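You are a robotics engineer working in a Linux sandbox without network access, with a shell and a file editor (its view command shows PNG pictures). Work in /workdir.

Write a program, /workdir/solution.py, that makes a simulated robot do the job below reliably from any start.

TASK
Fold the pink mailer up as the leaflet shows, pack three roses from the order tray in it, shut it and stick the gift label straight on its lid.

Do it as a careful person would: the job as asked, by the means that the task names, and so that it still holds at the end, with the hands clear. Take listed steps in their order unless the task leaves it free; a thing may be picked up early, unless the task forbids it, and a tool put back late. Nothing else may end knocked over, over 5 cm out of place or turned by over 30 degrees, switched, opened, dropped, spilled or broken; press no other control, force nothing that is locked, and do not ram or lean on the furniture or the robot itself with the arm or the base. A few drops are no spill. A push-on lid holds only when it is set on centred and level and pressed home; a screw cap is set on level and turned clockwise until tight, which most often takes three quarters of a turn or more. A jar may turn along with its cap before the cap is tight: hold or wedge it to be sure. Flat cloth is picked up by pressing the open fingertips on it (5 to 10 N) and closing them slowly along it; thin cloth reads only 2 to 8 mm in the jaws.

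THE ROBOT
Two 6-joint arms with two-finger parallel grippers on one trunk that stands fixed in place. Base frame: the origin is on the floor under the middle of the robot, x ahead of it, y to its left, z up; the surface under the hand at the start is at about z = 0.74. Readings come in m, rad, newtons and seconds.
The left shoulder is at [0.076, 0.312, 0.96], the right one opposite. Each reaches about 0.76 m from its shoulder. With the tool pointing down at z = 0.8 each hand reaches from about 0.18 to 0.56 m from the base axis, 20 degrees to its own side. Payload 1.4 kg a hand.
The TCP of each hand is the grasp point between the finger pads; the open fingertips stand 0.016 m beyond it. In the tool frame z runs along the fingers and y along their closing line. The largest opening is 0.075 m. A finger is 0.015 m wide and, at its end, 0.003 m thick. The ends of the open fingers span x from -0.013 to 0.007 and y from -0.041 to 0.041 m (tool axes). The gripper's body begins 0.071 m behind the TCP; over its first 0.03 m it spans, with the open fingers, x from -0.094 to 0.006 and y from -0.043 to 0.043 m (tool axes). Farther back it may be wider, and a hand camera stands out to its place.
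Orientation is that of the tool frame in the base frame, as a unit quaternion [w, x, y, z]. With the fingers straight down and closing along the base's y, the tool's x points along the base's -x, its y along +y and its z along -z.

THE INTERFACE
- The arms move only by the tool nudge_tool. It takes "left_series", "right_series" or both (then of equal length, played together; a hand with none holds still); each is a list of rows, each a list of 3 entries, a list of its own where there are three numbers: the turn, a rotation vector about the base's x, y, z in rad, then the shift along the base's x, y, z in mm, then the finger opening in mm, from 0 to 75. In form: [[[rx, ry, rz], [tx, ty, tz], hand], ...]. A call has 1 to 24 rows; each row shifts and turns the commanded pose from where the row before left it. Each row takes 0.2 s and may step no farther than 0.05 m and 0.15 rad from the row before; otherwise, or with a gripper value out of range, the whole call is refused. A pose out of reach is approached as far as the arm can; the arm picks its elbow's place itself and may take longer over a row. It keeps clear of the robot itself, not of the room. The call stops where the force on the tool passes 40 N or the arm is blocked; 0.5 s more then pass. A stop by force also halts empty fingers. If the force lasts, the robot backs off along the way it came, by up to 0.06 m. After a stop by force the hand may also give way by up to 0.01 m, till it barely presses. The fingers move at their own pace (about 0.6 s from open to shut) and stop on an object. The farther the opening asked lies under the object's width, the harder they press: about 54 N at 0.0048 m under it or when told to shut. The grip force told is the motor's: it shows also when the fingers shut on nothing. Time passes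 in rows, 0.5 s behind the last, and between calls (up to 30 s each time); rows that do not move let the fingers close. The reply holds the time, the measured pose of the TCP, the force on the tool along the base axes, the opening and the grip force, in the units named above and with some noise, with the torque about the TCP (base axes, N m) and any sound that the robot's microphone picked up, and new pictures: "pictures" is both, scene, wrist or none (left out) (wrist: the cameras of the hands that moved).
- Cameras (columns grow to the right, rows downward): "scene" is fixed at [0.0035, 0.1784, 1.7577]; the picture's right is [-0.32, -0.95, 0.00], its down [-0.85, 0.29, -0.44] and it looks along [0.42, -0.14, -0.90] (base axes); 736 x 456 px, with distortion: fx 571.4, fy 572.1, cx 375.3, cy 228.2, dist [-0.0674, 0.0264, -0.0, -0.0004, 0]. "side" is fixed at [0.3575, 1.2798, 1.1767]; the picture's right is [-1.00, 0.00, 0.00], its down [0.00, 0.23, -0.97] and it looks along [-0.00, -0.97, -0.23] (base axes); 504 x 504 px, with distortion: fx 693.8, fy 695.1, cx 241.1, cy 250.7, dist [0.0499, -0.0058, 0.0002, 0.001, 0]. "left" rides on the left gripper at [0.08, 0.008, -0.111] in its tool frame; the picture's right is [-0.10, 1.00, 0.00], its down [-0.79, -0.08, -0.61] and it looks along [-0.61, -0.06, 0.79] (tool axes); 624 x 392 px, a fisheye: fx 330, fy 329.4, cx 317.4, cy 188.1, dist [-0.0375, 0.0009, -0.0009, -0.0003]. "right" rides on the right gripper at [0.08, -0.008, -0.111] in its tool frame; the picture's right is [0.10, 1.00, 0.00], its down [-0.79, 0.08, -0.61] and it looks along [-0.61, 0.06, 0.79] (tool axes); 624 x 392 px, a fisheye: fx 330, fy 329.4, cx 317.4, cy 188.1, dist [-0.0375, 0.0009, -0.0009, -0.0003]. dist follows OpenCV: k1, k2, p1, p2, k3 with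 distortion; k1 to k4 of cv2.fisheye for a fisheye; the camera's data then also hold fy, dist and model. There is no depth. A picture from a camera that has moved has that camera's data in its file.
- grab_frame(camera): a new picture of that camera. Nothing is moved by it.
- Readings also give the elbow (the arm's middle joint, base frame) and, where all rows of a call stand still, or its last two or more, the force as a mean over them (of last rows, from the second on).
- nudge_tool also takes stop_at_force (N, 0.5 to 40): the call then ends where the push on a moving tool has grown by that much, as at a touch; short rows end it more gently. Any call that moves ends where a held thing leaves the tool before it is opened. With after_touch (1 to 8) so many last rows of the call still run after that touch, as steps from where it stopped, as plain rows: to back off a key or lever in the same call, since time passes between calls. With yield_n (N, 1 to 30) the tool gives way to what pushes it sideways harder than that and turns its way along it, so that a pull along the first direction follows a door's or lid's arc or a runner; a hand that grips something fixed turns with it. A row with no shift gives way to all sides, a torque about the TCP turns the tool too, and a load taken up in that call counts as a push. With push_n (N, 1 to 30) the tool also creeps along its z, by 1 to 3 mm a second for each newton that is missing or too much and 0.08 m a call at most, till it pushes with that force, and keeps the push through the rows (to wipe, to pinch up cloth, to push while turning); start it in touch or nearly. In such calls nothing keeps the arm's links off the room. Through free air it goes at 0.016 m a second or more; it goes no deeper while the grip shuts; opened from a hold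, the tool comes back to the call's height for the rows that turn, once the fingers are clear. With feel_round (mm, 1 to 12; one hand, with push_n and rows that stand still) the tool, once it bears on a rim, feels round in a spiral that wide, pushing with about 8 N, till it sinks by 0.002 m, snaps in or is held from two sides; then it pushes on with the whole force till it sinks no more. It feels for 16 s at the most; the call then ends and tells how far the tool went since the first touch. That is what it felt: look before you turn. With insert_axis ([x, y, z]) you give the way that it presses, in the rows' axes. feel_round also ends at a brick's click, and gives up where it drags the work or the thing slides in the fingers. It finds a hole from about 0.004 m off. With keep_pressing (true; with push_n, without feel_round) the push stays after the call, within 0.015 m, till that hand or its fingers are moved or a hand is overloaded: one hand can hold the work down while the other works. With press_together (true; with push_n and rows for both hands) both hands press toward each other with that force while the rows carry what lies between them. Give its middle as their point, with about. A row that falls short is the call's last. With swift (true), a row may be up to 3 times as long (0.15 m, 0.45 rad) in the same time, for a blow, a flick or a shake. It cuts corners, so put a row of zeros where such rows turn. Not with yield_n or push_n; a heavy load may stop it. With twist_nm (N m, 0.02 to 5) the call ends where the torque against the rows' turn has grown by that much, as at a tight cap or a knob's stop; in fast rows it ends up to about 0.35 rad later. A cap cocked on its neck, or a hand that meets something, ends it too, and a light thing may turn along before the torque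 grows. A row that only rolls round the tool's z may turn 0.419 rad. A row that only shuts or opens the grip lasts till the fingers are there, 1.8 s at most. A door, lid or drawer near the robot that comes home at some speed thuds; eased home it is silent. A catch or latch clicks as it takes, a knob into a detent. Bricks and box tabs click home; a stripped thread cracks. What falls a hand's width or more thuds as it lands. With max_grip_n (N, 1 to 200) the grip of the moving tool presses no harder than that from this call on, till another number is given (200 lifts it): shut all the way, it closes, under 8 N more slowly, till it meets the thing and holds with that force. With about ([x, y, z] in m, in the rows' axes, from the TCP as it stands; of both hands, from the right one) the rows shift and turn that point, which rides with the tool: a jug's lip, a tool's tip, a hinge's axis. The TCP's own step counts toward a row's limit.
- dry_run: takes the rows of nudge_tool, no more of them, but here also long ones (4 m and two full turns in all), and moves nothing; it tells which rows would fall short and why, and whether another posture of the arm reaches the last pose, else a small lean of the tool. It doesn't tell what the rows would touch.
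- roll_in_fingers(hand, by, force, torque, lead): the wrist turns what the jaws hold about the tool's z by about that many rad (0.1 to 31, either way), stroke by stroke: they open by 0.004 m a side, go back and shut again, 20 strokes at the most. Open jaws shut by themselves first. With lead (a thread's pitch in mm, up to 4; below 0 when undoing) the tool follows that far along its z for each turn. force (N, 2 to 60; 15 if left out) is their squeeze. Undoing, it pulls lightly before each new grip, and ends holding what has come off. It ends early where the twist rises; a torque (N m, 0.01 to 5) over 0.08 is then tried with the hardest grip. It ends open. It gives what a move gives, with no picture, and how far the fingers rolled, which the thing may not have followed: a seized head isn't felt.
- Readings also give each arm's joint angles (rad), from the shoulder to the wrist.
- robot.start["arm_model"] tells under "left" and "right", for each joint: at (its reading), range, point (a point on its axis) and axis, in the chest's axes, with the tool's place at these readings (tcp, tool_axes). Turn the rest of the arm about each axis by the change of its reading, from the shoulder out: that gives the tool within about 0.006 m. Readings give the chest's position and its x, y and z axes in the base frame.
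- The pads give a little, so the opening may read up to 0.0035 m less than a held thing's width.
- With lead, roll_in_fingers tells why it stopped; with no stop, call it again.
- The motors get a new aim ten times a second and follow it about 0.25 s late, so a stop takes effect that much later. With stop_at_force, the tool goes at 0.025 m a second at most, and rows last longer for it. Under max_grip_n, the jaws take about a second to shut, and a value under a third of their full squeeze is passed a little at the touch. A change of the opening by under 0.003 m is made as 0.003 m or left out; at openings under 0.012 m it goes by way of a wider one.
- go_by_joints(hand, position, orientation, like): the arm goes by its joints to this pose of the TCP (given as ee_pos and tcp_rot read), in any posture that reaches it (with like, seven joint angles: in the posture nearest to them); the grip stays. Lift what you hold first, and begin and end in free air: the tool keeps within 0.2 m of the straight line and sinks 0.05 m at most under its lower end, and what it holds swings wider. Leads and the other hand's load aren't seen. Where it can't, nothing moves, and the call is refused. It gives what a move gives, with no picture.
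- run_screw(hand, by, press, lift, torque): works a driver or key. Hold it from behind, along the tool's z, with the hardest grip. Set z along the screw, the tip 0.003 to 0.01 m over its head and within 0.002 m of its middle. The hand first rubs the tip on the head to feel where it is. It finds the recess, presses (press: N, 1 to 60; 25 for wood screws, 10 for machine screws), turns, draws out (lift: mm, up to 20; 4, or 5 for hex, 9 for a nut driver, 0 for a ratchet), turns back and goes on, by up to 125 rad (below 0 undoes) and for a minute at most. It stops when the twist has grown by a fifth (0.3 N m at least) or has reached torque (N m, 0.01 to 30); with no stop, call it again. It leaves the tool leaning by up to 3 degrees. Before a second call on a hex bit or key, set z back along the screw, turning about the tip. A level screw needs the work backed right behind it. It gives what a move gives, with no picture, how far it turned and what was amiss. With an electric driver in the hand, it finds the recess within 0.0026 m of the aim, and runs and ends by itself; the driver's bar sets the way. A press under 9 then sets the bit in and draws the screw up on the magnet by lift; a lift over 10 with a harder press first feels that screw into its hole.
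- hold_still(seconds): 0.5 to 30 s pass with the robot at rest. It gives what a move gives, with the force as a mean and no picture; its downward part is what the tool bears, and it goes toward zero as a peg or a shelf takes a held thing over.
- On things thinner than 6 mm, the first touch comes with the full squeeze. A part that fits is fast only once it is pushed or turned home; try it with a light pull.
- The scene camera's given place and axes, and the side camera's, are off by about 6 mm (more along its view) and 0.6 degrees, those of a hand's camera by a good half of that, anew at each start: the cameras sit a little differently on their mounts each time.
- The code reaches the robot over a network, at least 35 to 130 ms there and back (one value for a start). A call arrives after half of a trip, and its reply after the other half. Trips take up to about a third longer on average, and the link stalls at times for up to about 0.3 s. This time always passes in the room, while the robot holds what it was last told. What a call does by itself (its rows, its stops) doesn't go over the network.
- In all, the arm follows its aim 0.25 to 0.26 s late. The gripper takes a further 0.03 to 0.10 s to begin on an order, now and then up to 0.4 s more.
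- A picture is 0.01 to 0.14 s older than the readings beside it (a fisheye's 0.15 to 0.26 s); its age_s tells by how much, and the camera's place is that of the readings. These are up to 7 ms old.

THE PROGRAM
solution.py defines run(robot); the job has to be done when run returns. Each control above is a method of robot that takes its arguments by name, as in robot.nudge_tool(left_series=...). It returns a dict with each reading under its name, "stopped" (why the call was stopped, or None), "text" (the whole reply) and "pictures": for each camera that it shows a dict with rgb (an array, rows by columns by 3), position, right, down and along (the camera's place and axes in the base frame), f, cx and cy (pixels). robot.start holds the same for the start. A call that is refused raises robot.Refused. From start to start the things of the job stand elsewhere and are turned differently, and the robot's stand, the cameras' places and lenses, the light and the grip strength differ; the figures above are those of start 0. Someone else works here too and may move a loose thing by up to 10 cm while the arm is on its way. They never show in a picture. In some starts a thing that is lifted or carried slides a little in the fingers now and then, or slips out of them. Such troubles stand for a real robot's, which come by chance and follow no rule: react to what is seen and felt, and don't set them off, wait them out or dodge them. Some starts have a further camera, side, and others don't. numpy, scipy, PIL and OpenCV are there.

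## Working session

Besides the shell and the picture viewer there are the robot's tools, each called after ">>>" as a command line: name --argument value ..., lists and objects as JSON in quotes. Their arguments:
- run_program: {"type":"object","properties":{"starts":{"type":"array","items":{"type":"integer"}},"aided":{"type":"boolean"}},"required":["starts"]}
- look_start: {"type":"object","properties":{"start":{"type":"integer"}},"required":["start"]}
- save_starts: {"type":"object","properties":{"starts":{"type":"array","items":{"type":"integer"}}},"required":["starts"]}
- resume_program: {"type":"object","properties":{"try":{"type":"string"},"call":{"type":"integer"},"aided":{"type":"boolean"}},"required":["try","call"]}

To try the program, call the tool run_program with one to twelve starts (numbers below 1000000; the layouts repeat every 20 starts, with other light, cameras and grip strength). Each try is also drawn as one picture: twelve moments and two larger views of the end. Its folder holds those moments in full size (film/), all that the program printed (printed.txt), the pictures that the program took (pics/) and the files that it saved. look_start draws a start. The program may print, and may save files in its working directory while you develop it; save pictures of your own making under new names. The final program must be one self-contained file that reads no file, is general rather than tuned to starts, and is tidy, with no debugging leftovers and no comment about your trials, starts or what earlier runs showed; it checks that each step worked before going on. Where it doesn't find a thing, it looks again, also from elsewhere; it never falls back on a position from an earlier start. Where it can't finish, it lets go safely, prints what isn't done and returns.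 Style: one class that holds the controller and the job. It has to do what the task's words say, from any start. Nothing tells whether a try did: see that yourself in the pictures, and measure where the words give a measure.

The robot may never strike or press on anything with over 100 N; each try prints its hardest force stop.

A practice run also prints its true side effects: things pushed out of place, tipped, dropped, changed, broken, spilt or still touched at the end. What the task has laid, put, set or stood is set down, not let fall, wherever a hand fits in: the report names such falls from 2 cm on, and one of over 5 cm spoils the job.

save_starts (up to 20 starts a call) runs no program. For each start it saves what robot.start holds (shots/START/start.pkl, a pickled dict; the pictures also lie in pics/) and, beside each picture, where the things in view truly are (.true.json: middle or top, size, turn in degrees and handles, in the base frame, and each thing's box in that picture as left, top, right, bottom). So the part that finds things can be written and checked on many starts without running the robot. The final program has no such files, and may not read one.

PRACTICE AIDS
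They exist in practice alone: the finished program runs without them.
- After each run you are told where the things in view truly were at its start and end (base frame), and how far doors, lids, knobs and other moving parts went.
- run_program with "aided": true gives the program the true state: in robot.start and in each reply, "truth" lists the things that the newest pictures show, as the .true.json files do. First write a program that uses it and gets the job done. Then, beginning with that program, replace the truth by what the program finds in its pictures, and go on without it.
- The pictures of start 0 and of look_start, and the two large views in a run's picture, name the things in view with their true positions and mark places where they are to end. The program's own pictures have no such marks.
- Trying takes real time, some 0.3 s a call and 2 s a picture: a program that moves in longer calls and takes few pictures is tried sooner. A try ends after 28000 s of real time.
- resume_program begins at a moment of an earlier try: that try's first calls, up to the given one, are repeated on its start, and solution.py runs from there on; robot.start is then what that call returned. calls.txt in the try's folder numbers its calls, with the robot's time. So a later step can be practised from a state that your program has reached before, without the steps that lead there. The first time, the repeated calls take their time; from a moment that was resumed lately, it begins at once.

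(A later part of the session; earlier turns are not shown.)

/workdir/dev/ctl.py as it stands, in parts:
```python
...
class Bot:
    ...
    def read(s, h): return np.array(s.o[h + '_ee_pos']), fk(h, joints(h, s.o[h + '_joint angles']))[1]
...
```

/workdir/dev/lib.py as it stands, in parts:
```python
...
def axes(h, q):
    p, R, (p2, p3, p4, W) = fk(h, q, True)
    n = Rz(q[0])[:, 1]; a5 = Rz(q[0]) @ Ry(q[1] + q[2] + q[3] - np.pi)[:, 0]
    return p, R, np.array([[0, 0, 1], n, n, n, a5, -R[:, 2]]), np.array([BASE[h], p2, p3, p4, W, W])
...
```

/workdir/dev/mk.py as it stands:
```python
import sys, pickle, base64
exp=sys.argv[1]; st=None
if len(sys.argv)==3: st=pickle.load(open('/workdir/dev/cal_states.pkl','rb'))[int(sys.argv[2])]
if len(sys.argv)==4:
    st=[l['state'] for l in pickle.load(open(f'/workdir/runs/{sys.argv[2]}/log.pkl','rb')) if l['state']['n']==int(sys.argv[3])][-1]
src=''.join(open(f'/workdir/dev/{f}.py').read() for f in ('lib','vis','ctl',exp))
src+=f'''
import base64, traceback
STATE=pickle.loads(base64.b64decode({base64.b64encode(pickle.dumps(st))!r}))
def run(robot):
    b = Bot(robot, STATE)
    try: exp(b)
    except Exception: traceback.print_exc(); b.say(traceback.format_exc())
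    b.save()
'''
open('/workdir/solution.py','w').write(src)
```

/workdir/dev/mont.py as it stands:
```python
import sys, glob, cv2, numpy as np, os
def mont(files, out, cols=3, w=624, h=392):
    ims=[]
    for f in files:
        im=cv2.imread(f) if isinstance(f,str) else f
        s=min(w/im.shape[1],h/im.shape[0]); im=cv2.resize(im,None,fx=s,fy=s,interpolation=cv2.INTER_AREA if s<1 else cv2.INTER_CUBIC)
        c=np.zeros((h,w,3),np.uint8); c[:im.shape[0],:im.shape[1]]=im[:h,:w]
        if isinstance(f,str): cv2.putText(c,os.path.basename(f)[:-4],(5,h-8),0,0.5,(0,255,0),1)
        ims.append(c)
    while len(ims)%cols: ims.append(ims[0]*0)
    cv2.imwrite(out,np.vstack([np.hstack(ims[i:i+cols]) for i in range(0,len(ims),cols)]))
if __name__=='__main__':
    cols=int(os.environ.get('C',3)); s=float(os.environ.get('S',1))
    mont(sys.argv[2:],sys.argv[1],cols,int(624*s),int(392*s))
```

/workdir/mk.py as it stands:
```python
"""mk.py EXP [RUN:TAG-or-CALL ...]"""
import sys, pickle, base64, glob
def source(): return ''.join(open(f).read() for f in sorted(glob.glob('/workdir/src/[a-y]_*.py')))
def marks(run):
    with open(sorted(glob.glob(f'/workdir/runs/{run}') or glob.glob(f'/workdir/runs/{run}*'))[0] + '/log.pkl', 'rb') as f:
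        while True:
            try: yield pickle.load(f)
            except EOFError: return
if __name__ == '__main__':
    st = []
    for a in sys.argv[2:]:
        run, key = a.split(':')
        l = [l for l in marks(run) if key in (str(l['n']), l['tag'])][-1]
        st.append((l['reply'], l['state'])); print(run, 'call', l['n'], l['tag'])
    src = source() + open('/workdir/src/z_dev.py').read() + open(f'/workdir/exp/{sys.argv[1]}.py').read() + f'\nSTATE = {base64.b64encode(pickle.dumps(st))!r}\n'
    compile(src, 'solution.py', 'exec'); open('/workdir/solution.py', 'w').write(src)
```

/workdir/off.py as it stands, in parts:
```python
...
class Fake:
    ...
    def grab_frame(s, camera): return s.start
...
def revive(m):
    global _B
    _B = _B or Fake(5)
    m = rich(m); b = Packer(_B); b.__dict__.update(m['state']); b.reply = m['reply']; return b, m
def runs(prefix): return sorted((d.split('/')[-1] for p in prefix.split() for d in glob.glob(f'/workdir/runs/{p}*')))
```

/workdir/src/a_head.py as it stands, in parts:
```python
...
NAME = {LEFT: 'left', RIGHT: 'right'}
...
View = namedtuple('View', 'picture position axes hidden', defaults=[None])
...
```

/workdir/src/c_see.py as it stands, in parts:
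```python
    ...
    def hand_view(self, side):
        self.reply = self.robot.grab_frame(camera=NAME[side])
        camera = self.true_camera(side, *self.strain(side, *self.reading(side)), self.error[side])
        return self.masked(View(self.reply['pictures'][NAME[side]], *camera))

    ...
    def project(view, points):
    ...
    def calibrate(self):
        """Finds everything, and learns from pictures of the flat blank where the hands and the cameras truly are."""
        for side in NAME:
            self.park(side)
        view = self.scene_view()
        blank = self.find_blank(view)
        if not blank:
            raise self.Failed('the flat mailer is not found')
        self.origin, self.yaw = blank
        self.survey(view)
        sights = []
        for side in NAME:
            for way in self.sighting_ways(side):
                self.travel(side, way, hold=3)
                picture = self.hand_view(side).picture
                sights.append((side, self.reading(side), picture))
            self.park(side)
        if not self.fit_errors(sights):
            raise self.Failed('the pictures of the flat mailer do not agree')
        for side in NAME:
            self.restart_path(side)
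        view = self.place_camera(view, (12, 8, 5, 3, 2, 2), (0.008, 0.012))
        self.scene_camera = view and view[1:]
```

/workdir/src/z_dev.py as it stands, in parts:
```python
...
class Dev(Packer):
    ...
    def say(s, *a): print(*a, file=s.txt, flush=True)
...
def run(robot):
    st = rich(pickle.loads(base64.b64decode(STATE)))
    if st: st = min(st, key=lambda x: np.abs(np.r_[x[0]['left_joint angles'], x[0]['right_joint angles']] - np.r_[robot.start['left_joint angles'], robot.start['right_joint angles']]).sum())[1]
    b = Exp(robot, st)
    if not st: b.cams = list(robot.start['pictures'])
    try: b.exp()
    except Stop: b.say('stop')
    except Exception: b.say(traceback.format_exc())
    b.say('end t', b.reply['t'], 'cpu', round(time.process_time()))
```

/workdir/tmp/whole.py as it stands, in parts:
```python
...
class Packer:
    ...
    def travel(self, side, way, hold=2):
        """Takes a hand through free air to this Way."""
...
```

>>> run_program --starts '[0,9,15,18,2,17]' --aided true

```text
start 0: the program crashed; ended at 14 s after 6 calls; force stops 0; side effects: none; picture: runs/070_start0/film.png
truly, at the start (base frame, m): pink mailer middle [0.305, -0.104, 0.741], turned -70.0 degrees; rose middle [0.549, 0.34, 0.769], turned -79.0 degrees; pink mailer inside top [0.308, -0.103, 0.743], turned -70.0 degrees; rose middle [0.47, 0.244, 0.769], turned 141.0 degrees; rose middle [0.476, 0.32, 0.769], turned -149.0 degrees; gift label middle [0.432, -0.339, 0.815], turned -123.0 degrees; pink mailer front wall middle [0.227, -0.132, 0.741], turned to -0.0 degrees (shut 90.0, open 0.0); pink mailer left front ear middle [0.192, -0.029, 0.741], turned to -0.0 degrees (shut 90.0, open 0.0); pink mailer left outer wall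 middle [0.265, 0.006, 0.741], turned to 0.0 degrees (shut 90.0, open 0.0); pink mailer left wall top middle [0.254, 0.036, 0.741], turned to -0.0 degrees (shut 90.0, open 0.0); pink mailer back wall middle [0.382, -0.076, 0.741], turned to -0.0 degrees (shut 90.0, open 0.0); pink mailer left back ear middle [0.344, 0.026, 0.741], turned to 0.0 degrees (shut 90.0, open 0.0); pink mailer left inner wall middle [0.244, 0.066, 0.741], turned to -0.0 degrees (shut 90.0, open 0.0); pink mailer right front ear middle [0.265, -0.234, 0.741], turned to -0.0 degrees (shut 90.0, open 0.0); pink mailer right outer wall middle [0.344, -0.214, 0.741], turned to 0.0 degrees (shut 90.0, open 0.0); pink mailer right back ear middle [0.418, -0.179, 0.741], turned to 0.0 degrees (shut 90.0, open 0.0)
truly, at the end (base frame, m): pink mailer middle [0.305, -0.104, 0.741], turned -70.0 degrees; rose middle [0.549, 0.34, 0.769], turned -79.0 degrees; pink mailer inside top [0.308, -0.103, 0.743], turned -70.0 degrees; rose middle [0.47, 0.244, 0.769], turned 141.0 degrees; rose middle [0.476, 0.32, 0.769], turned -149.0 degrees; gift label middle [0.432, -0.339, 0.815], turned -123.0 degrees; pink mailer left lid wing middle [0.426, 0.044, 0.741], turned to 0.0 degrees (shut 90.0, open 0.0); pink mailer left back ear middle [0.344, 0.026, 0.741], turned to 0.0 degrees (shut 90.0, open 0.0); pink mailer lid middle [0.459, -0.049, 0.741], turned to -0.0 degrees (shut 90.0, open 0.0); pink mailer left wall top middle [0.254, 0.036, 0.741], turned to -0.0 degrees (shut 90.0, open 0.0); pink mailer left outer wall middle [0.265, 0.006, 0.741], turned to 0.0 degrees (shut 90.0, open 0.0); pink mailer left inner wall middle [0.244, 0.066, 0.741], turned to -0.0 degrees (shut 90.0, open 0.0);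 pink mailer back wall middle [0.382, -0.076, 0.741], turned to -0.0 degrees (shut 90.0, open 0.0); pink mailer tuck flap middle [0.531, -0.023, 0.741], turned to -0.0 degrees (shut 90.0, open 0.0); pink mailer left front ear middle [0.192, -0.029, 0.741], turned to -0.0 degrees (shut 90.0, open 0.0); pink mailer right lid wing middle [0.492, -0.14, 0.741], turned to 0.0 degrees (shut 90.0, open 0.0)
truly, parts that move: pink mailer front wall turns from 90 (shut) to 0 (open) degrees: -0 at the start, -0 to -0 on the way, -0 at the end; pink mailer left front ear turns from 90 (shut) to 0 (open) degrees: -0 at the start, -0 to -0 on the way, -0 at the end; pink mailer left outer wall turns from 90 (shut) to 0 (open) degrees: 0 at the start, 0 to 0 on the way, 0 at the end; pink mailer left wall top turns from 90 (shut) to 0 (open) degrees: -0 at the start, -0 to -0 on the way, -0 at the end; pink mailer back wall turns from 90 (shut) to 0 (open) degrees: -0 at the start, -0 to -0 on the way, -0 at the end; pink mailer left back ear turns from 90 (shut) to 0 (open) degrees: 0 at the start, 0 to 0 on the way, 0 at the end; pink mailer left inner wall turns from 90 (shut) to 0 (open) degrees: -0 at the start, -0 to -0 on the way, -0 at the end; pink mailer right front ear turns from 90 (shut) to 0 (open) degrees: -0 at the start, -0 to -0 on the way, -0 at the end
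Traceback (most recent call last):
  File "solution.py", line 1047, in run
    b.say('end t', b.reply['t'], 'cpu', round(time.process_time()))
                   ~~~~~~~^^^^^
KeyError: 't'

start 9: the program crashed; ended at 17 s after 7 calls; force stops 0; side effects: none; picture: runs/070_start9/film.png
truly, at the start (base frame, m): pink mailer middle [0.29, -0.06, 0.741], turned -62.0 degrees; rose middle [0.375, 0.263, 0.769], turned -44.0 degrees; pink mailer inside top [0.293, -0.058, 0.743], turned -62.0 degrees; rose middle [0.336, 0.328, 0.769], turned 26.0 degrees; rose middle [0.449, 0.277, 0.769], turned -114.0 degrees; gift label middle [0.401, -0.432, 0.815], turned -65.0 degrees; pink mailer right outer wall middle [0.345, -0.163, 0.741], turned to 0.0 degrees (shut 90.0, open 0.0); pink mailer back wall middle [0.363, -0.021, 0.741], turned to -0.0 degrees (shut 90.0, open 0.0); pink mailer right back ear middle [0.412, -0.117, 0.741], turned to 0.0 degrees (shut 90.0, open 0.0); pink mailer right wall top middle [0.36, -0.191, 0.741], turned to -0.0 degrees (shut 90.0, open 0.0); pink mailer front wall middle [0.217, -0.099, 0.741], turned to -0.0 degrees (shut 90.0, open 0.0); pink mailer right front ear middle [0.269, -0.194, 0.741], turned to -0.0 degrees (shut 90.0, open 0.0); pink mailer right inner wall middle [0.375, -0.219, 0.741], turned to -0.0 degrees (shut 90.0, open 0.0); pink mailer lid middle [0.434, 0.017, 0.741], turned to -0.0 degrees (shut 90.0, open 0.0); pink mailer right lid wing middle [0.481, -0.069, 0.741], turned to 0.0 degrees (shut 90.0, open 0.0); pink mailer left back ear middle [0.31, 0.074, 0.741], turned to 0.0 degrees (shut 90.0, open 0.0)
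truly, at the end (base frame, m): pink mailer middle [0.29, -0.06, 0.741], turned -62.0 degrees; rose middle [0.375, 0.263, 0.769], turned -44.0 degrees; pink mailer inside top [0.293, -0.058, 0.743], turned -62.0 degrees; rose middle [0.336, 0.328, 0.769], turned 26.0 degrees; rose middle [0.449, 0.277, 0.769], turned -114.0 degrees; gift label middle [0.401, -0.432, 0.815], turned -65.0 degrees; pink mailer left lid wing middle [0.388, 0.104, 0.741], turned to 0.0 degrees (shut 90.0, open 0.0); pink mailer lid middle [0.434, 0.017, 0.741], turned to -0.0 degrees (shut 90.0, open 0.0); pink mailer tuck flap middle [0.502, 0.054, 0.741], turned to -0.0 degrees (shut 90.0, open 0.0); pink mailer left back ear middle [0.31, 0.074, 0.741], turned to 0.0 degrees (shut 90.0, open 0.0); pink mailer back wall middle [0.363, -0.021, 0.741], turned to -0.0 degrees (shut 90.0, open 0.0); pink mailer right lid wing middle [0.481, -0.069, 0.741], turned to 0.0 degrees (shut 90.0, open 0.0); pink mailer left outer wall middle [0.234, 0.043, 0.741], turned to 0.0 degrees (shut 90.0, open 0.0); pink mailer right back ear middle [0.412, -0.117, 0.741], turned to 0.0 degrees (shut 90.0, open 0.0); pink mailer left wall top middle [0.219, 0.071, 0.741], turned to -0.0 degrees (shut 90.0, open 0.0); order tray middle [0.384, 0.283, 0.746], turned 66.0 degrees
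truly, parts that move: pink mailer right outer wall turns from 90 (shut) to 0 (open) degrees: 0 at the start, 0 to 0 on the way, 0 at the end; pink mailer back wall turns from 90 (shut) to 0 (open) degrees: -0 at the start, -0 to -0 on the way, -0 at the end; pink mailer right back ear turns from 90 (shut) to 0 (open) degrees: 0 at the start, 0 to 0 on the way, 0 at the end; pink mailer right wall top turns from 90 (shut) to 0 (open) degrees: -0 at the start, -0 to -0 on the way, -0 at the end; pink mailer front wall turns from 90 (shut) to 0 (open) degrees: -0 at the start, -0 to -0 on the way, -0 at the end; pink mailer right front ear turns from 90 (shut) to 0 (open) degrees: -0 at the start, -0 to -0 on the way, -0 at the end; pink mailer right inner wall turns from 90 (shut) to 0 (open) degrees: -0 at the start, -0 to -0 on the way, -0 at the end; pink mailer lid turns from 90 (shut) to 0 (open) degrees: -0 at the start, -0 to -0 on the way, -0 at the end
Traceback (most recent call last):
  File "solution.py", line 1047, in run
    b.say('end t', b.reply['t'], 'cpu', round(time.process_time()))
                   ~~~~~~~^^^^^
KeyError: 't'

start 15: the program crashed; ended at 15 s after 6 calls; force stops 0; side effects: none; picture: runs/070_start15/film.png
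truly, at the start (base frame, m): pink mailer middle [0.311, -0.086, 0.741], turned -92.0 degrees; rose middle [0.402, 0.22, 0.769], turned 173.0 degrees; pink mailer inside top [0.315, -0.086, 0.743], turned -92.0 degrees; rose middle [0.405, 0.296, 0.769], turned 103.0 degrees; rose middle [0.334, 0.323, 0.769], turned 33.0 degrees; gift label middle [0.405, -0.322, 0.815], turned -101.0 degrees; pink mailer back wall middle [0.394, -0.089, 0.741], turned to -0.0 degrees (shut 90.0, open 0.0); pink mailer front wall middle [0.229, -0.084, 0.741], turned to -0.0 degrees (shut 90.0, open 0.0); pink mailer right outer wall middle [0.308, -0.203, 0.741], turned to 0.0 degrees (shut 90.0, open 0.0); pink mailer right back ear middle [0.389, -0.197, 0.741], turned to 0.0 degrees (shut 90.0, open 0.0); pink mailer right front ear middle [0.227, -0.192, 0.741], turned to -0.0 degrees (shut 90.0, open 0.0); pink mailer right wall top middle [0.307, -0.235, 0.741], turned to -0.0 degrees (shut 90.0, open 0.0); pink mailer left inner wall middle [0.317, 0.094, 0.741], turned to -0.0 degrees (shut 90.0, open 0.0); pink mailer left outer wall middle [0.315, 0.031, 0.741], turned to 0.0 degrees (shut 90.0, open 0.0); pink mailer left wall top middle [0.316, 0.063, 0.741], turned to -0.0 degrees (shut 90.0, open 0.0); pink mailer right inner wall middle [0.306, -0.266, 0.741], turned to -0.0 degrees (shut 90.0, open 0.0)
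truly, at the end (base frame, m): pink mailer middle [0.311, -0.086, 0.741], turned -92.0 degrees; rose middle [0.402, 0.22, 0.769], turned 173.0 degrees; pink mailer inside top [0.315, -0.086, 0.743], turned -92.0 degrees; rose middle [0.405, 0.296, 0.769], turned 103.0 degrees; rose middle [0.334, 0.323, 0.769], turned 33.0 degrees; gift label middle [0.405, -0.322, 0.815], turned -101.0 degrees; pink mailer left back ear middle [0.396, 0.02, 0.741], turned to 0.0 degrees (shut 90.0, open 0.0); pink mailer left inner wall middle [0.317, 0.094, 0.741], turned to -0.0 degrees (shut 90.0, open 0.0); pink mailer left wall top middle [0.316, 0.063, 0.741], turned to -0.0 degrees (shut 90.0, open 0.0); pink mailer left lid wing middle [0.479, 0.006, 0.741], turned to 0.0 degrees (shut 90.0, open 0.0); pink mailer left outer wall middle [0.315, 0.031, 0.741], turned to 0.0 degrees (shut 90.0, open 0.0); order tray middle [0.387, 0.283, 0.746], turned -147.0 degrees; pink mailer back wall middle [0.394, -0.089, 0.741], turned to -0.0 degrees (shut 90.0, open 0.0); pink mailer left front ear middle [0.234, 0.025, 0.741], turned to -0.0 degrees (shut 90.0, open 0.0); pink mailer lid middle [0.475, -0.091, 0.741], turned to -0.0 degrees (shut 90.0, open 0.0); pink mailer tuck flap middle [0.552, -0.094, 0.741], turned to -0.0 degrees (shut 90.0, open 0.0)
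truly, parts that move: pink mailer back wall turns from 90 (shut) to 0 (open) degrees: -0 at the start, -0 to -0 on the way, -0 at the end; pink mailer front wall turns from 90 (shut) to 0 (open) degrees: -0 at the start, -0 to -0 on the way, -0 at the end; pink mailer right outer wall turns from 90 (shut) to 0 (open) degrees: 0 at the start, 0 to 0 on the way, 0 at the end; pink mailer right back ear turns from 90 (shut) to 0 (open) degrees: 0 at the start, 0 to 0 on the way, 0 at the end; pink mailer right front ear turns from 90 (shut) to 0 (open) degrees: -0 at the start, -0 to -0 on the way, -0 at the end; pink mailer right wall top turns from 90 (shut) to 0 (open) degrees: -0 at the start, -0 to -0 on the way, -0 at the end; pink mailer left inner wall turns from 90 (shut) to 0 (open) degrees: -0 at the start, -0 to -0 on the way, -0 at the end; pink mailer left outer wall turns from 90 (shut) to 0 (open) degrees: 0 at the start, 0 to 0 on the way, 0 at the end
Traceback (most recent call last):
  File "solution.py", line 1047, in run
    b.say('end t', b.reply['t'], 'cpu', round(time.process_time()))
                   ~~~~~~~^^^^^
KeyError: 't'

start 18: the program crashed; ended at 15 s after 7 calls; force stops 0; side effects: none; picture: runs/070_start18/film.png
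truly, at the start (base frame, m): pink mailer middle [0.405, -0.107, 0.741], turned -96.0 degrees; rose middle [0.407, 0.222, 0.769], turned 110.0 degrees; pink mailer inside top [0.409, -0.107, 0.743], turned -96.0 degrees; rose middle [0.451, 0.285, 0.769], turned 180.0 degrees; rose middle [0.524, 0.264, 0.769], turned -110.0 degrees; gift label middle [0.505, -0.383, 0.815], turned -83.0 degrees; pink mailer right front ear middle [0.312, -0.206, 0.741], turned to -0.0 degrees (shut 90.0, open 0.0); pink mailer right outer wall middle [0.392, -0.223, 0.741], turned to 0.0 degrees (shut 90.0, open 0.0); pink mailer front wall middle [0.323, -0.098, 0.741], turned to -0.0 degrees (shut 90.0, open 0.0); pink mailer right wall top middle [0.389, -0.255, 0.741], turned to -0.0 degrees (shut 90.0, open 0.0); pink mailer left front ear middle [0.335, 0.01, 0.741], turned to -0.0 degrees (shut 90.0, open 0.0); pink mailer right inner wall middle [0.385, -0.286, 0.741], turned to -0.0 degrees (shut 90.0, open 0.0); pink mailer left inner wall middle [0.424, 0.072, 0.741], turned to -0.0 degrees (shut 90.0, open 0.0); pink mailer right back ear middle [0.474, -0.223, 0.741], turned to 0.0 degrees (shut 90.0, open 0.0); pink mailer left wall top middle [0.42, 0.041, 0.741], turned to -0.0 degrees (shut 90.0, open 0.0); pink mailer back wall middle [0.487, -0.116, 0.741], turned to -0.0 degrees (shut 90.0, open 0.0)
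truly, at the end (base frame, m): pink mailer middle [0.405, -0.107, 0.741], turned -96.0 degrees; rose middle [0.407, 0.222, 0.769], turned 110.0 degrees; pink mailer inside top [0.409, -0.107, 0.743], turned -96.0 degrees; rose middle [0.451, 0.285, 0.769], turned 180.0 degrees; rose middle [0.524, 0.264, 0.769], turned -110.0 degrees; gift label middle [0.505, -0.383, 0.815], turned -83.0 degrees; pink mailer left back ear middle [0.497, -0.007, 0.741], turned to 0.0 degrees (shut 90.0, open 0.0); pink mailer left inner wall middle [0.424, 0.072, 0.741], turned to -0.0 degrees (shut 90.0, open 0.0); pink mailer left wall top middle [0.42, 0.041, 0.741], turned to -0.0 degrees (shut 90.0, open 0.0); pink mailer left outer wall middle [0.417, 0.01, 0.741], turned to 0.0 degrees (shut 90.0, open 0.0); pink mailer left lid wing middle [0.578, -0.027, 0.741], turned to 0.0 degrees (shut 90.0, open 0.0); pink mailer left front ear middle [0.335, 0.01, 0.741], turned to -0.0 degrees (shut 90.0, open 0.0); pink mailer back wall middle [0.487, -0.116, 0.741], turned to -0.0 degrees (shut 90.0, open 0.0); pink mailer lid middle [0.567, -0.124, 0.741], turned to -0.0 degrees (shut 90.0, open 0.0); order tray middle [0.458, 0.264, 0.746], turned -70.0 degrees; pink mailer tuck flap middle [0.644, -0.132, 0.741], turned to -0.0 degrees (shut 90.0, open 0.0)
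truly, parts that move: pink mailer right front ear turns from 90 (shut) to 0 (open) degrees: -0 at the start, -0 to -0 on the way, -0 at the end; pink mailer right outer wall turns from 90 (shut) to 0 (open) degrees: 0 at the start, 0 to 0 on the way, 0 at the end; pink mailer front wall turns from 90 (shut) to 0 (open) degrees: -0 at the start, -0 to -0 on the way, -0 at the end; pink mailer right wall top turns from 90 (shut) to 0 (open) degrees: -0 at the start, -0 to -0 on the way, -0 at the end; pink mailer left front ear turns from 90 (shut) to 0 (open) degrees: -0 at the start, -0 to -0 on the way, -0 at the end; pink mailer right inner wall turns from 90 (shut) to 0 (open) degrees: -0 at the start, -0 to -0 on the way, -0 at the end; pink mailer left inner wall turns from 90 (shut) to 0 (open) degrees: -0 at the start, -0 to -0 on the way, -0 at the end; pink mailer right back ear turns from 90 (shut) to 0 (open) degrees: 0 at the start, 0 to 0 on the way, 0 at the end
Traceback (most recent call last):
  File "solution.py", line 1047, in run
    b.say('end t', b.reply['t'], 'cpu', round(time.process_time()))
                   ~~~~~~~^^^^^
KeyError: 't'

start 2: the program crashed; ended at 14 s after 7 calls; force stops 0; side effects: none; picture: runs/070_start2/film.png
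truly, at the start (base frame, m): pink mailer middle [0.458, -0.218, 0.741], turned -107.0 degrees; rose middle [0.418, 0.192, 0.769], turned 40.0 degrees; pink mailer inside top [0.462, -0.22, 0.743], turned -107.0 degrees; rose middle [0.472, 0.139, 0.769], turned -30.0 degrees; rose middle [0.541, 0.172, 0.769], turned -100.0 degrees; gift label middle [0.563, -0.477, 0.815], turned -81.0 degrees; pink mailer right front ear middle [0.349, -0.299, 0.741], turned to -0.0 degrees (shut 90.0, open 0.0); pink mailer front wall middle [0.379, -0.195, 0.741], turned to -0.0 degrees (shut 90.0, open 0.0); pink mailer right outer wall middle [0.424, -0.33, 0.741], turned to 0.0 degrees (shut 90.0, open 0.0); pink mailer right wall top middle [0.415, -0.361, 0.741], turned to -0.0 degrees (shut 90.0, open 0.0); pink mailer right inner wall middle [0.405, -0.391, 0.741], turned to -0.0 degrees (shut 90.0, open 0.0); pink mailer left front ear middle [0.412, -0.091, 0.741], turned to -0.0 degrees (shut 90.0, open 0.0); pink mailer right back ear middle [0.504, -0.346, 0.741], turned to 0.0 degrees (shut 90.0, open 0.0); pink mailer left outer wall middle [0.492, -0.107, 0.741], turned to 0.0 degrees (shut 90.0, open 0.0); pink mailer back wall middle [0.537, -0.242, 0.741], turned to -0.0 degrees (shut 90.0, open 0.0); pink mailer left wall top middle [0.501, -0.076, 0.741], turned to -0.0 degrees (shut 90.0, open 0.0)
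truly, at the end (base frame, m): pink mailer middle [0.458, -0.218, 0.741], turned -107.0 degrees; rose middle [0.418, 0.192, 0.769], turned 40.0 degrees; pink mailer inside top [0.462, -0.22, 0.743], turned -107.0 degrees; rose middle [0.472, 0.139, 0.769], turned -30.0 degrees; rose middle [0.541, 0.172, 0.769], turned -100.0 degrees; gift label middle [0.563, -0.477, 0.815], turned -81.0 degrees; pink mailer left inner wall middle [0.51, -0.046, 0.741], turned to -0.0 degrees (shut 90.0, open 0.0); pink mailer left wall top middle [0.501, -0.076, 0.741], turned to -0.0 degrees (shut 90.0, open 0.0); pink mailer left outer wall middle [0.492, -0.107, 0.741], turned to 0.0 degrees (shut 90.0, open 0.0); pink mailer left front ear middle [0.412, -0.091, 0.741], turned to -0.0 degrees (shut 90.0, open 0.0); pink mailer left back ear middle [0.567, -0.138, 0.741], turned to 0.0 degrees (shut 90.0, open 0.0); order tray middle [0.476, 0.16, 0.746], turned 80.0 degrees; pink mailer left lid wing middle [0.643, -0.173, 0.741], turned to 0.0 degrees (shut 90.0, open 0.0); pink mailer front wall middle [0.379, -0.195, 0.741], turned to -0.0 degrees (shut 90.0, open 0.0); pink mailer back wall middle [0.537, -0.242, 0.741], turned to -0.0 degrees (shut 90.0, open 0.0); pink mailer right inner wall middle [0.405, -0.391, 0.741], turned to -0.0 degrees (shut 90.0, open 0.0)
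truly, parts that move: pink mailer right front ear turns from 90 (shut) to 0 (open) degrees: -0 at the start, -0 to -0 on the way, -0 at the end; pink mailer front wall turns from 90 (shut) to 0 (open) degrees: -0 at the start, -0 to -0 on the way, -0 at the end; pink mailer right outer wall turns from 90 (shut) to 0 (open) degrees: 0 at the start, 0 to 0 on the way, 0 at the end; pink mailer right wall top turns from 90 (shut) to 0 (open) degrees: -0 at the start, -0 to -0 on the way, -0 at the end; pink mailer right inner wall turns from 90 (shut) to 0 (open) degrees: -0 at the start, -0 to -0 on the way, -0 at the end; pink mailer left front ear turns from 90 (shut) to 0 (open) degrees: -0 at the start, -0 to -0 on the way, -0 at the end; pink mailer right back ear turns from 90 (shut) to 0 (open) degrees: 0 at the start, 0 to 0 on the way, 0 at the end; pink mailer left outer wall turns from 90 (shut) to 0 (open) degrees: 0 at the start, 0 to 0 on the way, 0 at the end
Traceback (most recent call last):
  File "solution.py", line 1047, in run
    b.say('end t', b.reply['t'], 'cpu', round(time.process_time()))
                   ~~~~~~~^^^^^
KeyError: 't'

start 17: the program crashed; ended at 10 s after 6 calls; force stops 0; side effects: none; picture: runs/070_start17/film.png
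truly, at the start (base frame, m): pink mailer middle [0.417, 0.001, 0.741], turned -61.0 degrees; rose middle [0.578, 0.388, 0.769], turned 84.0 degrees; pink mailer inside top [0.421, 0.003, 0.743], turned -61.0 degrees; rose middle [0.521, 0.438, 0.769], turned 14.0 degrees; rose middle [0.55, 0.317, 0.769], turned 154.0 degrees; gift label middle [0.474, -0.327, 0.815], turned -88.0 degrees; label feeder middle [0.52, -0.326, 0.777], turned -88.0 degrees; pink mailer right front ear middle [0.4, -0.134, 0.741], turned to -0.0 degrees (shut 90.0, open 0.0); pink mailer right inner wall middle [0.506, -0.156, 0.741], turned to -0.0 degrees (shut 90.0, open 0.0); pink mailer right wall top middle [0.49, -0.129, 0.741], turned to -0.0 degrees (shut 90.0, open 0.0); order tray middle [0.557, 0.383, 0.746], turned -166.0 degrees; pink mailer left inner wall middle [0.328, 0.158, 0.741], turned to -0.0 degrees (shut 90.0, open 0.0); pink mailer right outer wall middle [0.475, -0.101, 0.741], turned to 0.0 degrees (shut 90.0, open 0.0); pink mailer front wall middle [0.346, -0.04, 0.741], turned to -0.0 degrees (shut 90.0, open 0.0)
truly, at the end (base frame, m): pink mailer middle [0.417, 0.001, 0.741], turned -61.0 degrees; rose middle [0.578, 0.388, 0.769], turned 84.0 degrees; pink mailer inside top [0.421, 0.003, 0.743], turned -61.0 degrees; rose middle [0.521, 0.438, 0.769], turned 14.0 degrees; rose middle [0.55, 0.317, 0.769], turned 154.0 degrees; gift label middle [0.474, -0.327, 0.815], turned -88.0 degrees; pink mailer left lid wing middle [0.512, 0.167, 0.741], turned to 0.0 degrees (shut 90.0, open 0.0); pink mailer lid middle [0.559, 0.081, 0.741], turned to -0.0 degrees (shut 90.0, open 0.0); pink mailer left back ear middle [0.434, 0.135, 0.741], turned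 to 0.0 degrees (shut 90.0, open 0.0); pink mailer back wall middle [0.489, 0.041, 0.741], turned to -0.0 degrees (shut 90.0, open 0.0); pink mailer tuck flap middle [0.627, 0.119, 0.741], turned to -0.0 degrees (shut 90.0, open 0.0); pink mailer left outer wall middle [0.36, 0.103, 0.741], turned to 0.0 degrees (shut 90.0, open 0.0); pink mailer left wall top middle [0.344, 0.13, 0.741], turned to -0.0 degrees (shut 90.0, open 0.0); pink mailer right lid wing middle [0.608, -0.004, 0.741], turned to 0.0 degrees (shut 90.0, open 0.0); pink mailer right back ear middle [0.541, -0.054, 0.741], turned to 0.0 degrees (shut 90.0, open 0.0); pink mailer left inner wall middle [0.328, 0.158, 0.741], turned to -0.0 degrees (shut 90.0, open 0.0)
truly, parts that move: pink mailer right front ear turns from 90 (shut) to 0 (open) degrees: -0 at the start, -0 to -0 on the way, -0 at the end; pink mailer right inner wall turns from 90 (shut) to 0 (open) degrees: -0 at the start, -0 to -0 on the way, -0 at the end; pink mailer right wall top turns from 90 (shut) to 0 (open) degrees: -0 at the start, -0 to -0 on the way, -0 at the end; pink mailer left inner wall turns from 90 (shut) to 0 (open) degrees: -0 at the start, -0 to -0 on the way, -0 at the end; pink mailer right outer wall turns from 90 (shut) to 0 (open) degrees: 0 at the start, 0 to 0 on the way, 0 at the end; pink mailer front wall turns from 90 (shut) to 0 (open) degrees: -0 at the start, -0 to -0 on the way, -0 at the end; pink mailer left wall top turns from 90 (shut) to 0 (open) degrees: -0 at the start, -0 to -0 on the way, -0 at the end; pink mailer left lid wing turns from 90 (shut) to 0 (open) degrees: 0 at the start, 0 to 0 on the way, 0 at the end
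Traceback (most recent call last):
  File "solution.py", line 1047, in run
    b.say('end t', b.reply['t'], 'cpu', round(time.process_time()))
                   ~~~~~~~^^^^^
KeyError: 't'
```

```bash
cd /workdir && ./lg 6
```

```text
070_start0
2 travel box=[305,-104,20]
5 travel box=[6,-9,-1]
Traceback (most recent call last):
  File "solution.py", line 1044, in run
    try: b.exp()
         ~~~~~^^
  File "solution.py", line 1054, in exp
    s.scene_view(); s.calibrate(); s.scene_view()
                    ~~~~~~~~~~~^^
  File "solution.py", line 772, in calibrate
    picture = self.hand_view(side).picture
              ~~~~~~~~~~~~~~^^^^^^
  File "solution.py", line 519, in hand_view
    camera = self.true_camera(side, *self.strain(side, *self.reading(side)), self.error[side])
                                                        ~~~~~~~~~~~~^^^^^^
  File "solution.py", line 229, in reading
    return self.joints(side), self.solve(side, *self.command[side])
           ~~~~~~~~~~~^^^^^^
  File "solution.py", line 221, in joints
    r = self.reply[NAME[side] + '_joint angles']
        ~~~~~~~~~~^^^^^^^^^^^^^^^^^^^^^^^^^^^^^^
KeyError: 'left_joint angles'

070_start15
2 travel box=[311,-86,-2]
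5 travel box=[0,-12,1]
Traceback (most recent call last):
  File "solution.py", line 1044, in run
    try: b.exp()
         ~~~~~^^
  File "solution.py", line 1054, in exp
    s.scene_view(); s.calibrate(); s.scene_view()
                    ~~~~~~~~~~~^^
  File "solution.py", line 772, in calibrate
    picture = self.hand_view(side).picture
              ~~~~~~~~~~~~~~^^^^^^
  File "solution.py", line 519, in hand_view
    camera = self.true_camera(side, *self.strain(side, *self.reading(side)), self.error[side])
                                                        ~~~~~~~~~~~~^^^^^^
  File "solution.py", line 229, in reading
    return self.joints(side), self.solve(side, *self.command[side])
           ~~~~~~~~~~~^^^^^^
  File "solution.py", line 221, in joints
    r = self.reply[NAME[side] + '_joint angles']
        ~~~~~~~~~~^^^^^^^^^^^^^^^^^^^^^^^^^^^^^^
KeyError: 'left_joint angles'

070_start17
2 travel box=[417,1,30]
3 travel box=[417,1,29]
5 travel box=[-4,-8,-1]
Traceback (most recent call last):
  File "solution.py", line 1044, in run
    try: b.exp()
         ~~~~~^^
  File "solution.py", line 1054, in exp
    s.scene_view(); s.calibrate(); s.scene_view()
                    ~~~~~~~~~~~^^
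  File "solution.py", line 772, in calibrate
    picture = self.hand_view(side).picture
              ~~~~~~~~~~~~~~^^^^^^
  File "solution.py", line 519, in hand_view
    camera = self.true_camera(side, *self.strain(side, *self.reading(side)), self.error[side])
                                                        ~~~~~~~~~~~~^^^^^^
  File "solution.py", line 229, in reading
    return self.joints(side), self.solve(side, *self.command[side])
           ~~~~~~~~~~~^^^^^^
  File "solution.py", line 221, in joints
    r = self.reply[NAME[side] + '_joint angles']
        ~~~~~~~~~~^^^^^^^^^^^^^^^^^^^^^^^^^^^^^^
KeyError: 'left_joint angles'

070_start18
2 travel box=[405,-107,-6]
6 travel box=[-3,-1,0]
Traceback (most recent call last):
  File "solution.py", line 1044, in run
    try: b.exp()
         ~~~~~^^
  File "solution.py", line 1054, in exp
    s.scene_view(); s.calibrate(); s.scene_view()
                    ~~~~~~~~~~~^^
  File "solution.py", line 772, in calibrate
    picture = self.hand_view(side).picture
              ~~~~~~~~~~~~~~^^^^^^
  File "solution.py", line 519, in hand_view
    camera = self.true_camera(side, *self.strain(side, *self.reading(side)), self.error[side])
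                                                        ~~~~~~~~~~~~^^^^^^
  File "solution.py", line 229, in reading
    return self.joints(side), self.solve(side, *self.command[side])
           ~~~~~~~~~~~^^^^^^
  File "solution.py", line 221, in joints
    r = self.reply[NAME[side] + '_joint angles']
        ~~~~~~~~~~^^^^^^^^^^^^^^^^^^^^^^^^^^^^^^
KeyError: 'left_joint angles'

070_start2
2 travel box=[458,-218,-17]
6 travel box=[-2,-1,1]
Traceback (most recent call last):
  File "solution.py", line 1044, in run
    try: b.exp()
         ~~~~~^^
  File "solution.py", line 1054, in exp
    s.scene_view(); s.calibrate(); s.scene_view()
                    ~~~~~~~~~~~^^
  File "solution.py", line 772, in calibrate
    picture = self.hand_view(side).picture
              ~~~~~~~~~~~~~~^^^^^^
  File "solution.py", line 519, in hand_view
    camera = self.true_camera(side, *self.strain(side, *self.reading(side)), self.error[side])
                                                        ~~~~~~~~~~~~^^^^^^
  File "solution.py", line 229, in reading
    return self.joints(side), self.solve(side, *self.command[side])
           ~~~~~~~~~~~^^^^^^
  File "solution.py", line 221, in joints
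    r = self.reply[NAME[side] + '_joint angles']
        ~~~~~~~~~~^^^^^^^^^^^^^^^^^^^^^^^^^^^^^^
KeyError: 'left_joint angles'

070_start9
2 travel box=[290,-60,28]
6 travel box=[-4,5,-2]
Traceback (most recent call last):
  File "solution.py", line 1044, in run
    try: b.exp()
         ~~~~~^^
  File "solution.py", line 1054, in exp
    s.scene_view(); s.calibrate(); s.scene_view()
                    ~~~~~~~~~~~^^
  File "solution.py", line 772, in calibrate
    picture = self.hand_view(side).picture
              ~~~~~~~~~~~~~~^^^^^^
  File "solution.py", line 519, in hand_view
    camera = self.true_camera(side, *self.strain(side, *self.reading(side)), self.error[side])
                                                        ~~~~~~~~~~~~^^^^^^
  File "solution.py", line 229, in reading
    return self.joints(side), self.solve(side, *self.command[side])
           ~~~~~~~~~~~^^^^^^
  File "solution.py", line 221, in joints
    r = self.reply[NAME[side] + '_joint angles']
        ~~~~~~~~~~^^^^^^^^^^^^^^^^^^^^^^^^^^^^^^
KeyError: 'left_joint angles'
```

```bash
cd /workdir && python3 - <<'E'
p='/workdir/src/c_see.py'; s=open(p).read()
s=s.replace("""        self.reply = self.robot.grab_frame(camera=NAME[side])
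""","""        self.wait(0.5)
""").replace("View(self.reply['pictures'][NAME[side]], *camera)","View(self.robot.grab_frame(camera=NAME[side])['pictures'][NAME[side]], *camera)").replace("self.travel(side, way, hold=3)","self.travel(side, way)")
open(p,'w').write(s)
p='/workdir/src/a_head.py'; s=open(p).read()
s+='''
    def wait(self, seconds):
        self.reply = self.robot.hold_still(seconds=seconds)
'''
open(p,'w').write(s)
p='/workdir/dry.py'; s=open(p).read()
s=s.replace("def grab_frame(s, camera): return dict(s.now)","def grab_frame(s, camera): return dict(pictures=s.now['pictures'], text='', truth=s.now['truth'])")
open(p,'w').write(s)
p='/workdir/src/z_dev.py'; s=open(p).read()
s=s.replace("except Exception: b.say(traceback.format_exc())","except Exception as e: b.say('EXC', repr(e), [f'{f.name}:{f.lineno}' for f in traceback.extract_tb(e.__traceback__)][2:])")
open(p,'w').write(s)
E
rm -rf runs/069* runs/070*; python3 mk.py y1 && python3 dry.py 2>/dev/null
```

```text
2 travel box=[456,0,-32]
5 travel box=[2,4,1]
fit False (0, np.int64(0), np.float64(nan)) 6 
EXC Failed('the pictures of the flat mailer do not agree') ['calibrate:779']
end t 123.40000000000092 cpu 9
```

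>>> run_program --starts '[0,18]' --aided true

```text
start 0: the program ran to its end; ended at 195 s after 112 calls; force stops 0; side effects: none; picture: runs/071_start0/film.png
truly, at the start (base frame, m): pink mailer middle [0.305, -0.104, 0.741], turned -70.0 degrees; rose middle [0.549, 0.34, 0.769], turned -79.0 degrees; pink mailer inside top [0.308, -0.103, 0.743], turned -70.0 degrees; rose middle [0.47, 0.244, 0.769], turned 141.0 degrees; rose middle [0.476, 0.32, 0.769], turned -149.0 degrees; gift label middle [0.432, -0.339, 0.815], turned -123.0 degrees; pink mailer front wall middle [0.227, -0.132, 0.741], turned to -0.0 degrees (shut 90.0, open 0.0); pink mailer left front ear middle [0.192, -0.029, 0.741], turned to -0.0 degrees (shut 90.0, open 0.0); pink mailer left outer wall middle [0.265, 0.006, 0.741], turned to 0.0 degrees (shut 90.0, open 0.0); pink mailer left wall top middle [0.254, 0.036, 0.741], turned to -0.0 degrees (shut 90.0, open 0.0); pink mailer back wall middle [0.382, -0.076, 0.741], turned to -0.0 degrees (shut 90.0, open 0.0); pink mailer left back ear middle [0.344, 0.026, 0.741], turned to 0.0 degrees (shut 90.0, open 0.0); pink mailer left inner wall middle [0.244, 0.066, 0.741], turned to -0.0 degrees (shut 90.0, open 0.0); pink mailer right front ear middle [0.265, -0.234, 0.741], turned to -0.0 degrees (shut 90.0, open 0.0); pink mailer right outer wall middle [0.344, -0.214, 0.741], turned to 0.0 degrees (shut 90.0, open 0.0); pink mailer right back ear middle [0.418, -0.179, 0.741], turned to 0.0 degrees (shut 90.0, open 0.0)
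truly, at the end (base frame, m): pink mailer middle [0.305, -0.104, 0.741], turned -70.0 degrees; rose middle [0.549, 0.34, 0.769], turned -79.0 degrees; pink mailer inside top [0.308, -0.103, 0.743], turned -70.0 degrees; rose middle [0.47, 0.244, 0.769], turned 141.0 degrees; rose middle [0.476, 0.32, 0.769], turned -149.0 degrees; gift label middle [0.432, -0.339, 0.815], turned -123.0 degrees; pink mailer right front ear middle [0.265, -0.234, 0.741], turned to -0.0 degrees (shut 90.0, open 0.0); pink mailer right inner wall middle [0.366, -0.273, 0.741], turned to -0.0 degrees (shut 90.0, open 0.0); pink mailer right wall top middle [0.355, -0.244, 0.741], turned to -0.0 degrees (shut 90.0, open 0.0); pink mailer right outer wall middle [0.344, -0.214, 0.741], turned to 0.0 degrees (shut 90.0, open 0.0); label feeder middle [0.471, -0.364, 0.777], turned -123.0 degrees; pink mailer front wall middle [0.227, -0.132, 0.741], turned to -0.0 degrees (shut 90.0, open 0.0); pink mailer right back ear middle [0.418, -0.179, 0.741], turned to 0.0 degrees (shut 90.0, open 0.0); order tray middle [0.493, 0.306, 0.746], turned -39.0 degrees; pink mailer left inner wall middle [0.244, 0.066, 0.741], turned to -0.0 degrees (shut 90.0, open 0.0); pink mailer back wall middle [0.382, -0.076, 0.741], turned to -0.0 degrees (shut 90.0, open 0.0)
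truly, parts that move: pink mailer front wall turns from 90 (shut) to 0 (open) degrees: -0 at the start, -0 to -0 on the way, -0 at the end; pink mailer left front ear turns from 90 (shut) to 0 (open) degrees: -0 at the start, -0 to -0 on the way, -0 at the end; pink mailer left outer wall turns from 90 (shut) to 0 (open) degrees: 0 at the start, 0 to 0 on the way, 0 at the end; pink mailer left wall top turns from 90 (shut) to 0 (open) degrees: -0 at the start, -0 to -0 on the way, -0 at the end; pink mailer back wall turns from 90 (shut) to 0 (open) degrees: -0 at the start, -0 to -0 on the way, -0 at the end; pink mailer left back ear turns from 90 (shut) to 0 (open) degrees: 0 at the start, 0 to 0 on the way, 0 at the end; pink mailer left inner wall turns from 90 (shut) to 0 (open) degrees: -0 at the start, -0 to -0 on the way, -0 at the end; pink mailer right front ear turns from 90 (shut) to 0 (open) degrees: -0 at the start, -0 to -0 on the way, -0 at the end

start 18: the program ran to its end; ended at 173 s after 112 calls; force stops 0; side effects: none; picture: runs/071_start18/film.png
truly, at the start (base frame, m): pink mailer middle [0.405, -0.107, 0.741], turned -96.0 degrees; rose middle [0.407, 0.222, 0.769], turned 110.0 degrees; pink mailer inside top [0.409, -0.107, 0.743], turned -96.0 degrees; rose middle [0.451, 0.285, 0.769], turned 180.0 degrees; rose middle [0.524, 0.264, 0.769], turned -110.0 degrees; gift label middle [0.505, -0.383, 0.815], turned -83.0 degrees; pink mailer right front ear middle [0.312, -0.206, 0.741], turned to -0.0 degrees (shut 90.0, open 0.0); pink mailer right outer wall middle [0.392, -0.223, 0.741], turned to 0.0 degrees (shut 90.0, open 0.0); pink mailer front wall middle [0.323, -0.098, 0.741], turned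 to -0.0 degrees (shut 90.0, open 0.0); pink mailer right wall top middle [0.389, -0.255, 0.741], turned to -0.0 degrees (shut 90.0, open 0.0); pink mailer left front ear middle [0.335, 0.01, 0.741], turned to -0.0 degrees (shut 90.0, open 0.0); pink mailer right inner wall middle [0.385, -0.286, 0.741], turned to -0.0 degrees (shut 90.0, open 0.0); pink mailer left inner wall middle [0.424, 0.072, 0.741], turned to -0.0 degrees (shut 90.0, open 0.0); pink mailer right back ear middle [0.474, -0.223, 0.741], turned to 0.0 degrees (shut 90.0, open 0.0); pink mailer left wall top middle [0.42, 0.041, 0.741], turned to -0.0 degrees (shut 90.0, open 0.0); pink mailer back wall middle [0.487, -0.116, 0.741], turned to -0.0 degrees (shut 90.0, open 0.0)
truly, at the end (base frame, m): pink mailer middle [0.405, -0.107, 0.741], turned -96.0 degrees; rose middle [0.407, 0.222, 0.769], turned 110.0 degrees; pink mailer inside top [0.409, -0.107, 0.743], turned -96.0 degrees; rose middle [0.451, 0.285, 0.769], turned 180.0 degrees; rose middle [0.524, 0.264, 0.769], turned -110.0 degrees; gift label middle [0.505, -0.383, 0.815], turned -83.0 degrees; pink mailer right front ear middle [0.312, -0.206, 0.741], turned to -0.0 degrees (shut 90.0, open 0.0); pink mailer right inner wall middle [0.385, -0.286, 0.741], turned to -0.0 degrees (shut 90.0, open 0.0); pink mailer right wall top middle [0.389, -0.255, 0.741], turned to -0.0 degrees (shut 90.0, open 0.0); pink mailer right outer wall middle [0.392, -0.223, 0.741], turned to 0.0 degrees (shut 90.0, open 0.0); order tray middle [0.458, 0.264, 0.746], turned -70.0 degrees; pink mailer front wall middle [0.323, -0.098, 0.741], turned to -0.0 degrees (shut 90.0, open 0.0); pink mailer right back ear middle [0.474, -0.223, 0.741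], turned to 0.0 degrees (shut 90.0, open 0.0); label feeder middle [0.55, -0.377, 0.777], turned -83.0 degrees; pink mailer left inner wall middle [0.424, 0.072, 0.741], turned to -0.0 degrees (shut 90.0, open 0.0); pink mailer back wall middle [0.487, -0.116, 0.741], turned to -0.0 degrees (shut 90.0, open 0.0)
truly, parts that move: pink mailer right front ear turns from 90 (shut) to 0 (open) degrees: -0 at the start, -0 to -0 on the way, -0 at the end; pink mailer right outer wall turns from 90 (shut) to 0 (open) degrees: 0 at the start, 0 to 0 on the way, 0 at the end; pink mailer front wall turns from 90 (shut) to 0 (open) degrees: -0 at the start, -0 to -0 on the way, -0 at the end; pink mailer right wall top turns from 90 (shut) to 0 (open) degrees: -0 at the start, -0 to -0 on the way, -0 at the end; pink mailer left front ear turns from 90 (shut) to 0 (open) degrees: -0 at the start, -0 to -0 on the way, -0 at the end; pink mailer right inner wall turns from 90 (shut) to 0 (open) degrees: -0 at the start, -0 to -0 on the way, -0 at the end; pink mailer left inner wall turns from 90 (shut) to 0 (open) degrees: -0 at the start, -0 to -0 on the way, -0 at the end; pink mailer right back ear turns from 90 (shut) to 0 (open) degrees: 0 at the start, 0 to 0 on the way, 0 at the end
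```

```bash
cd /workdir && ./lg 2
```

```text
071_start0
2 travel box=[305,-104,20]
5 travel box=[6,-9,-1]
fit True (32, np.int64(31), np.float64(0.978699001943889)) 7 box=[3,-1,0]
 ['trunk', 'leaflet', 'feeder', 'label', 'tray', 'rose 0', 'rose 1', 'rose 2']
end t 195.2 cpu 11
071_start18
2 travel box=[405,-107,-6]
5 travel box=[-3,-1,0]
fit True (32, np.int64(32), np.float64(1.0308794737010831)) 8 box=[-1,-1,0]
 ['trunk', 'leaflet', 'feeder', 'label', 'tray', 'rose 0', 'rose 1', 'rose 2']
end t 172.5 cpu 12
```

```bash
cd /workdir && cat >> off.py <<'E'
def draw(b, v, things=True, mask=True):
    im = v.picture['rgb'][..., ::-1].copy()
    if mask and v.hidden is not None: cv2.drawContours(im, cv2.findContours(np.uint8(v.hidden), cv2.RETR_LIST, cv2.CHAIN_APPROX_NONE)[0], -1, (255, 255, 0), 1)
    for k, t in (b.things.items() if things else []):
        c = np.array([[-1, -1, -1], [-1, 1, -1], [-1, 1, -.06], [-1, -1, -.06]] if k == 'leaflet' else [[1, 1, 1], [1, -1, 1], [-1, -1, 1], [-1, 1, 1]])
        if k != 'trunk': cv2.polylines(im, [np.int32(b.project(v, t.middle + c * t.half @ t.axes.T))], True, (0, 255, 0), 1)
    return im
E
cat > tmp/t.py <<'E'
from off import *
ims = []
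for r in runs('071'):
    for m in list(marks(r))[3:]:
        b, m = revive(m); ims.append(draw(b, m['view']))
mont(ims, 'tmp/a.png', 4, 480, 300)
E
./py tmp/t.py
```

```text
(no output)
```

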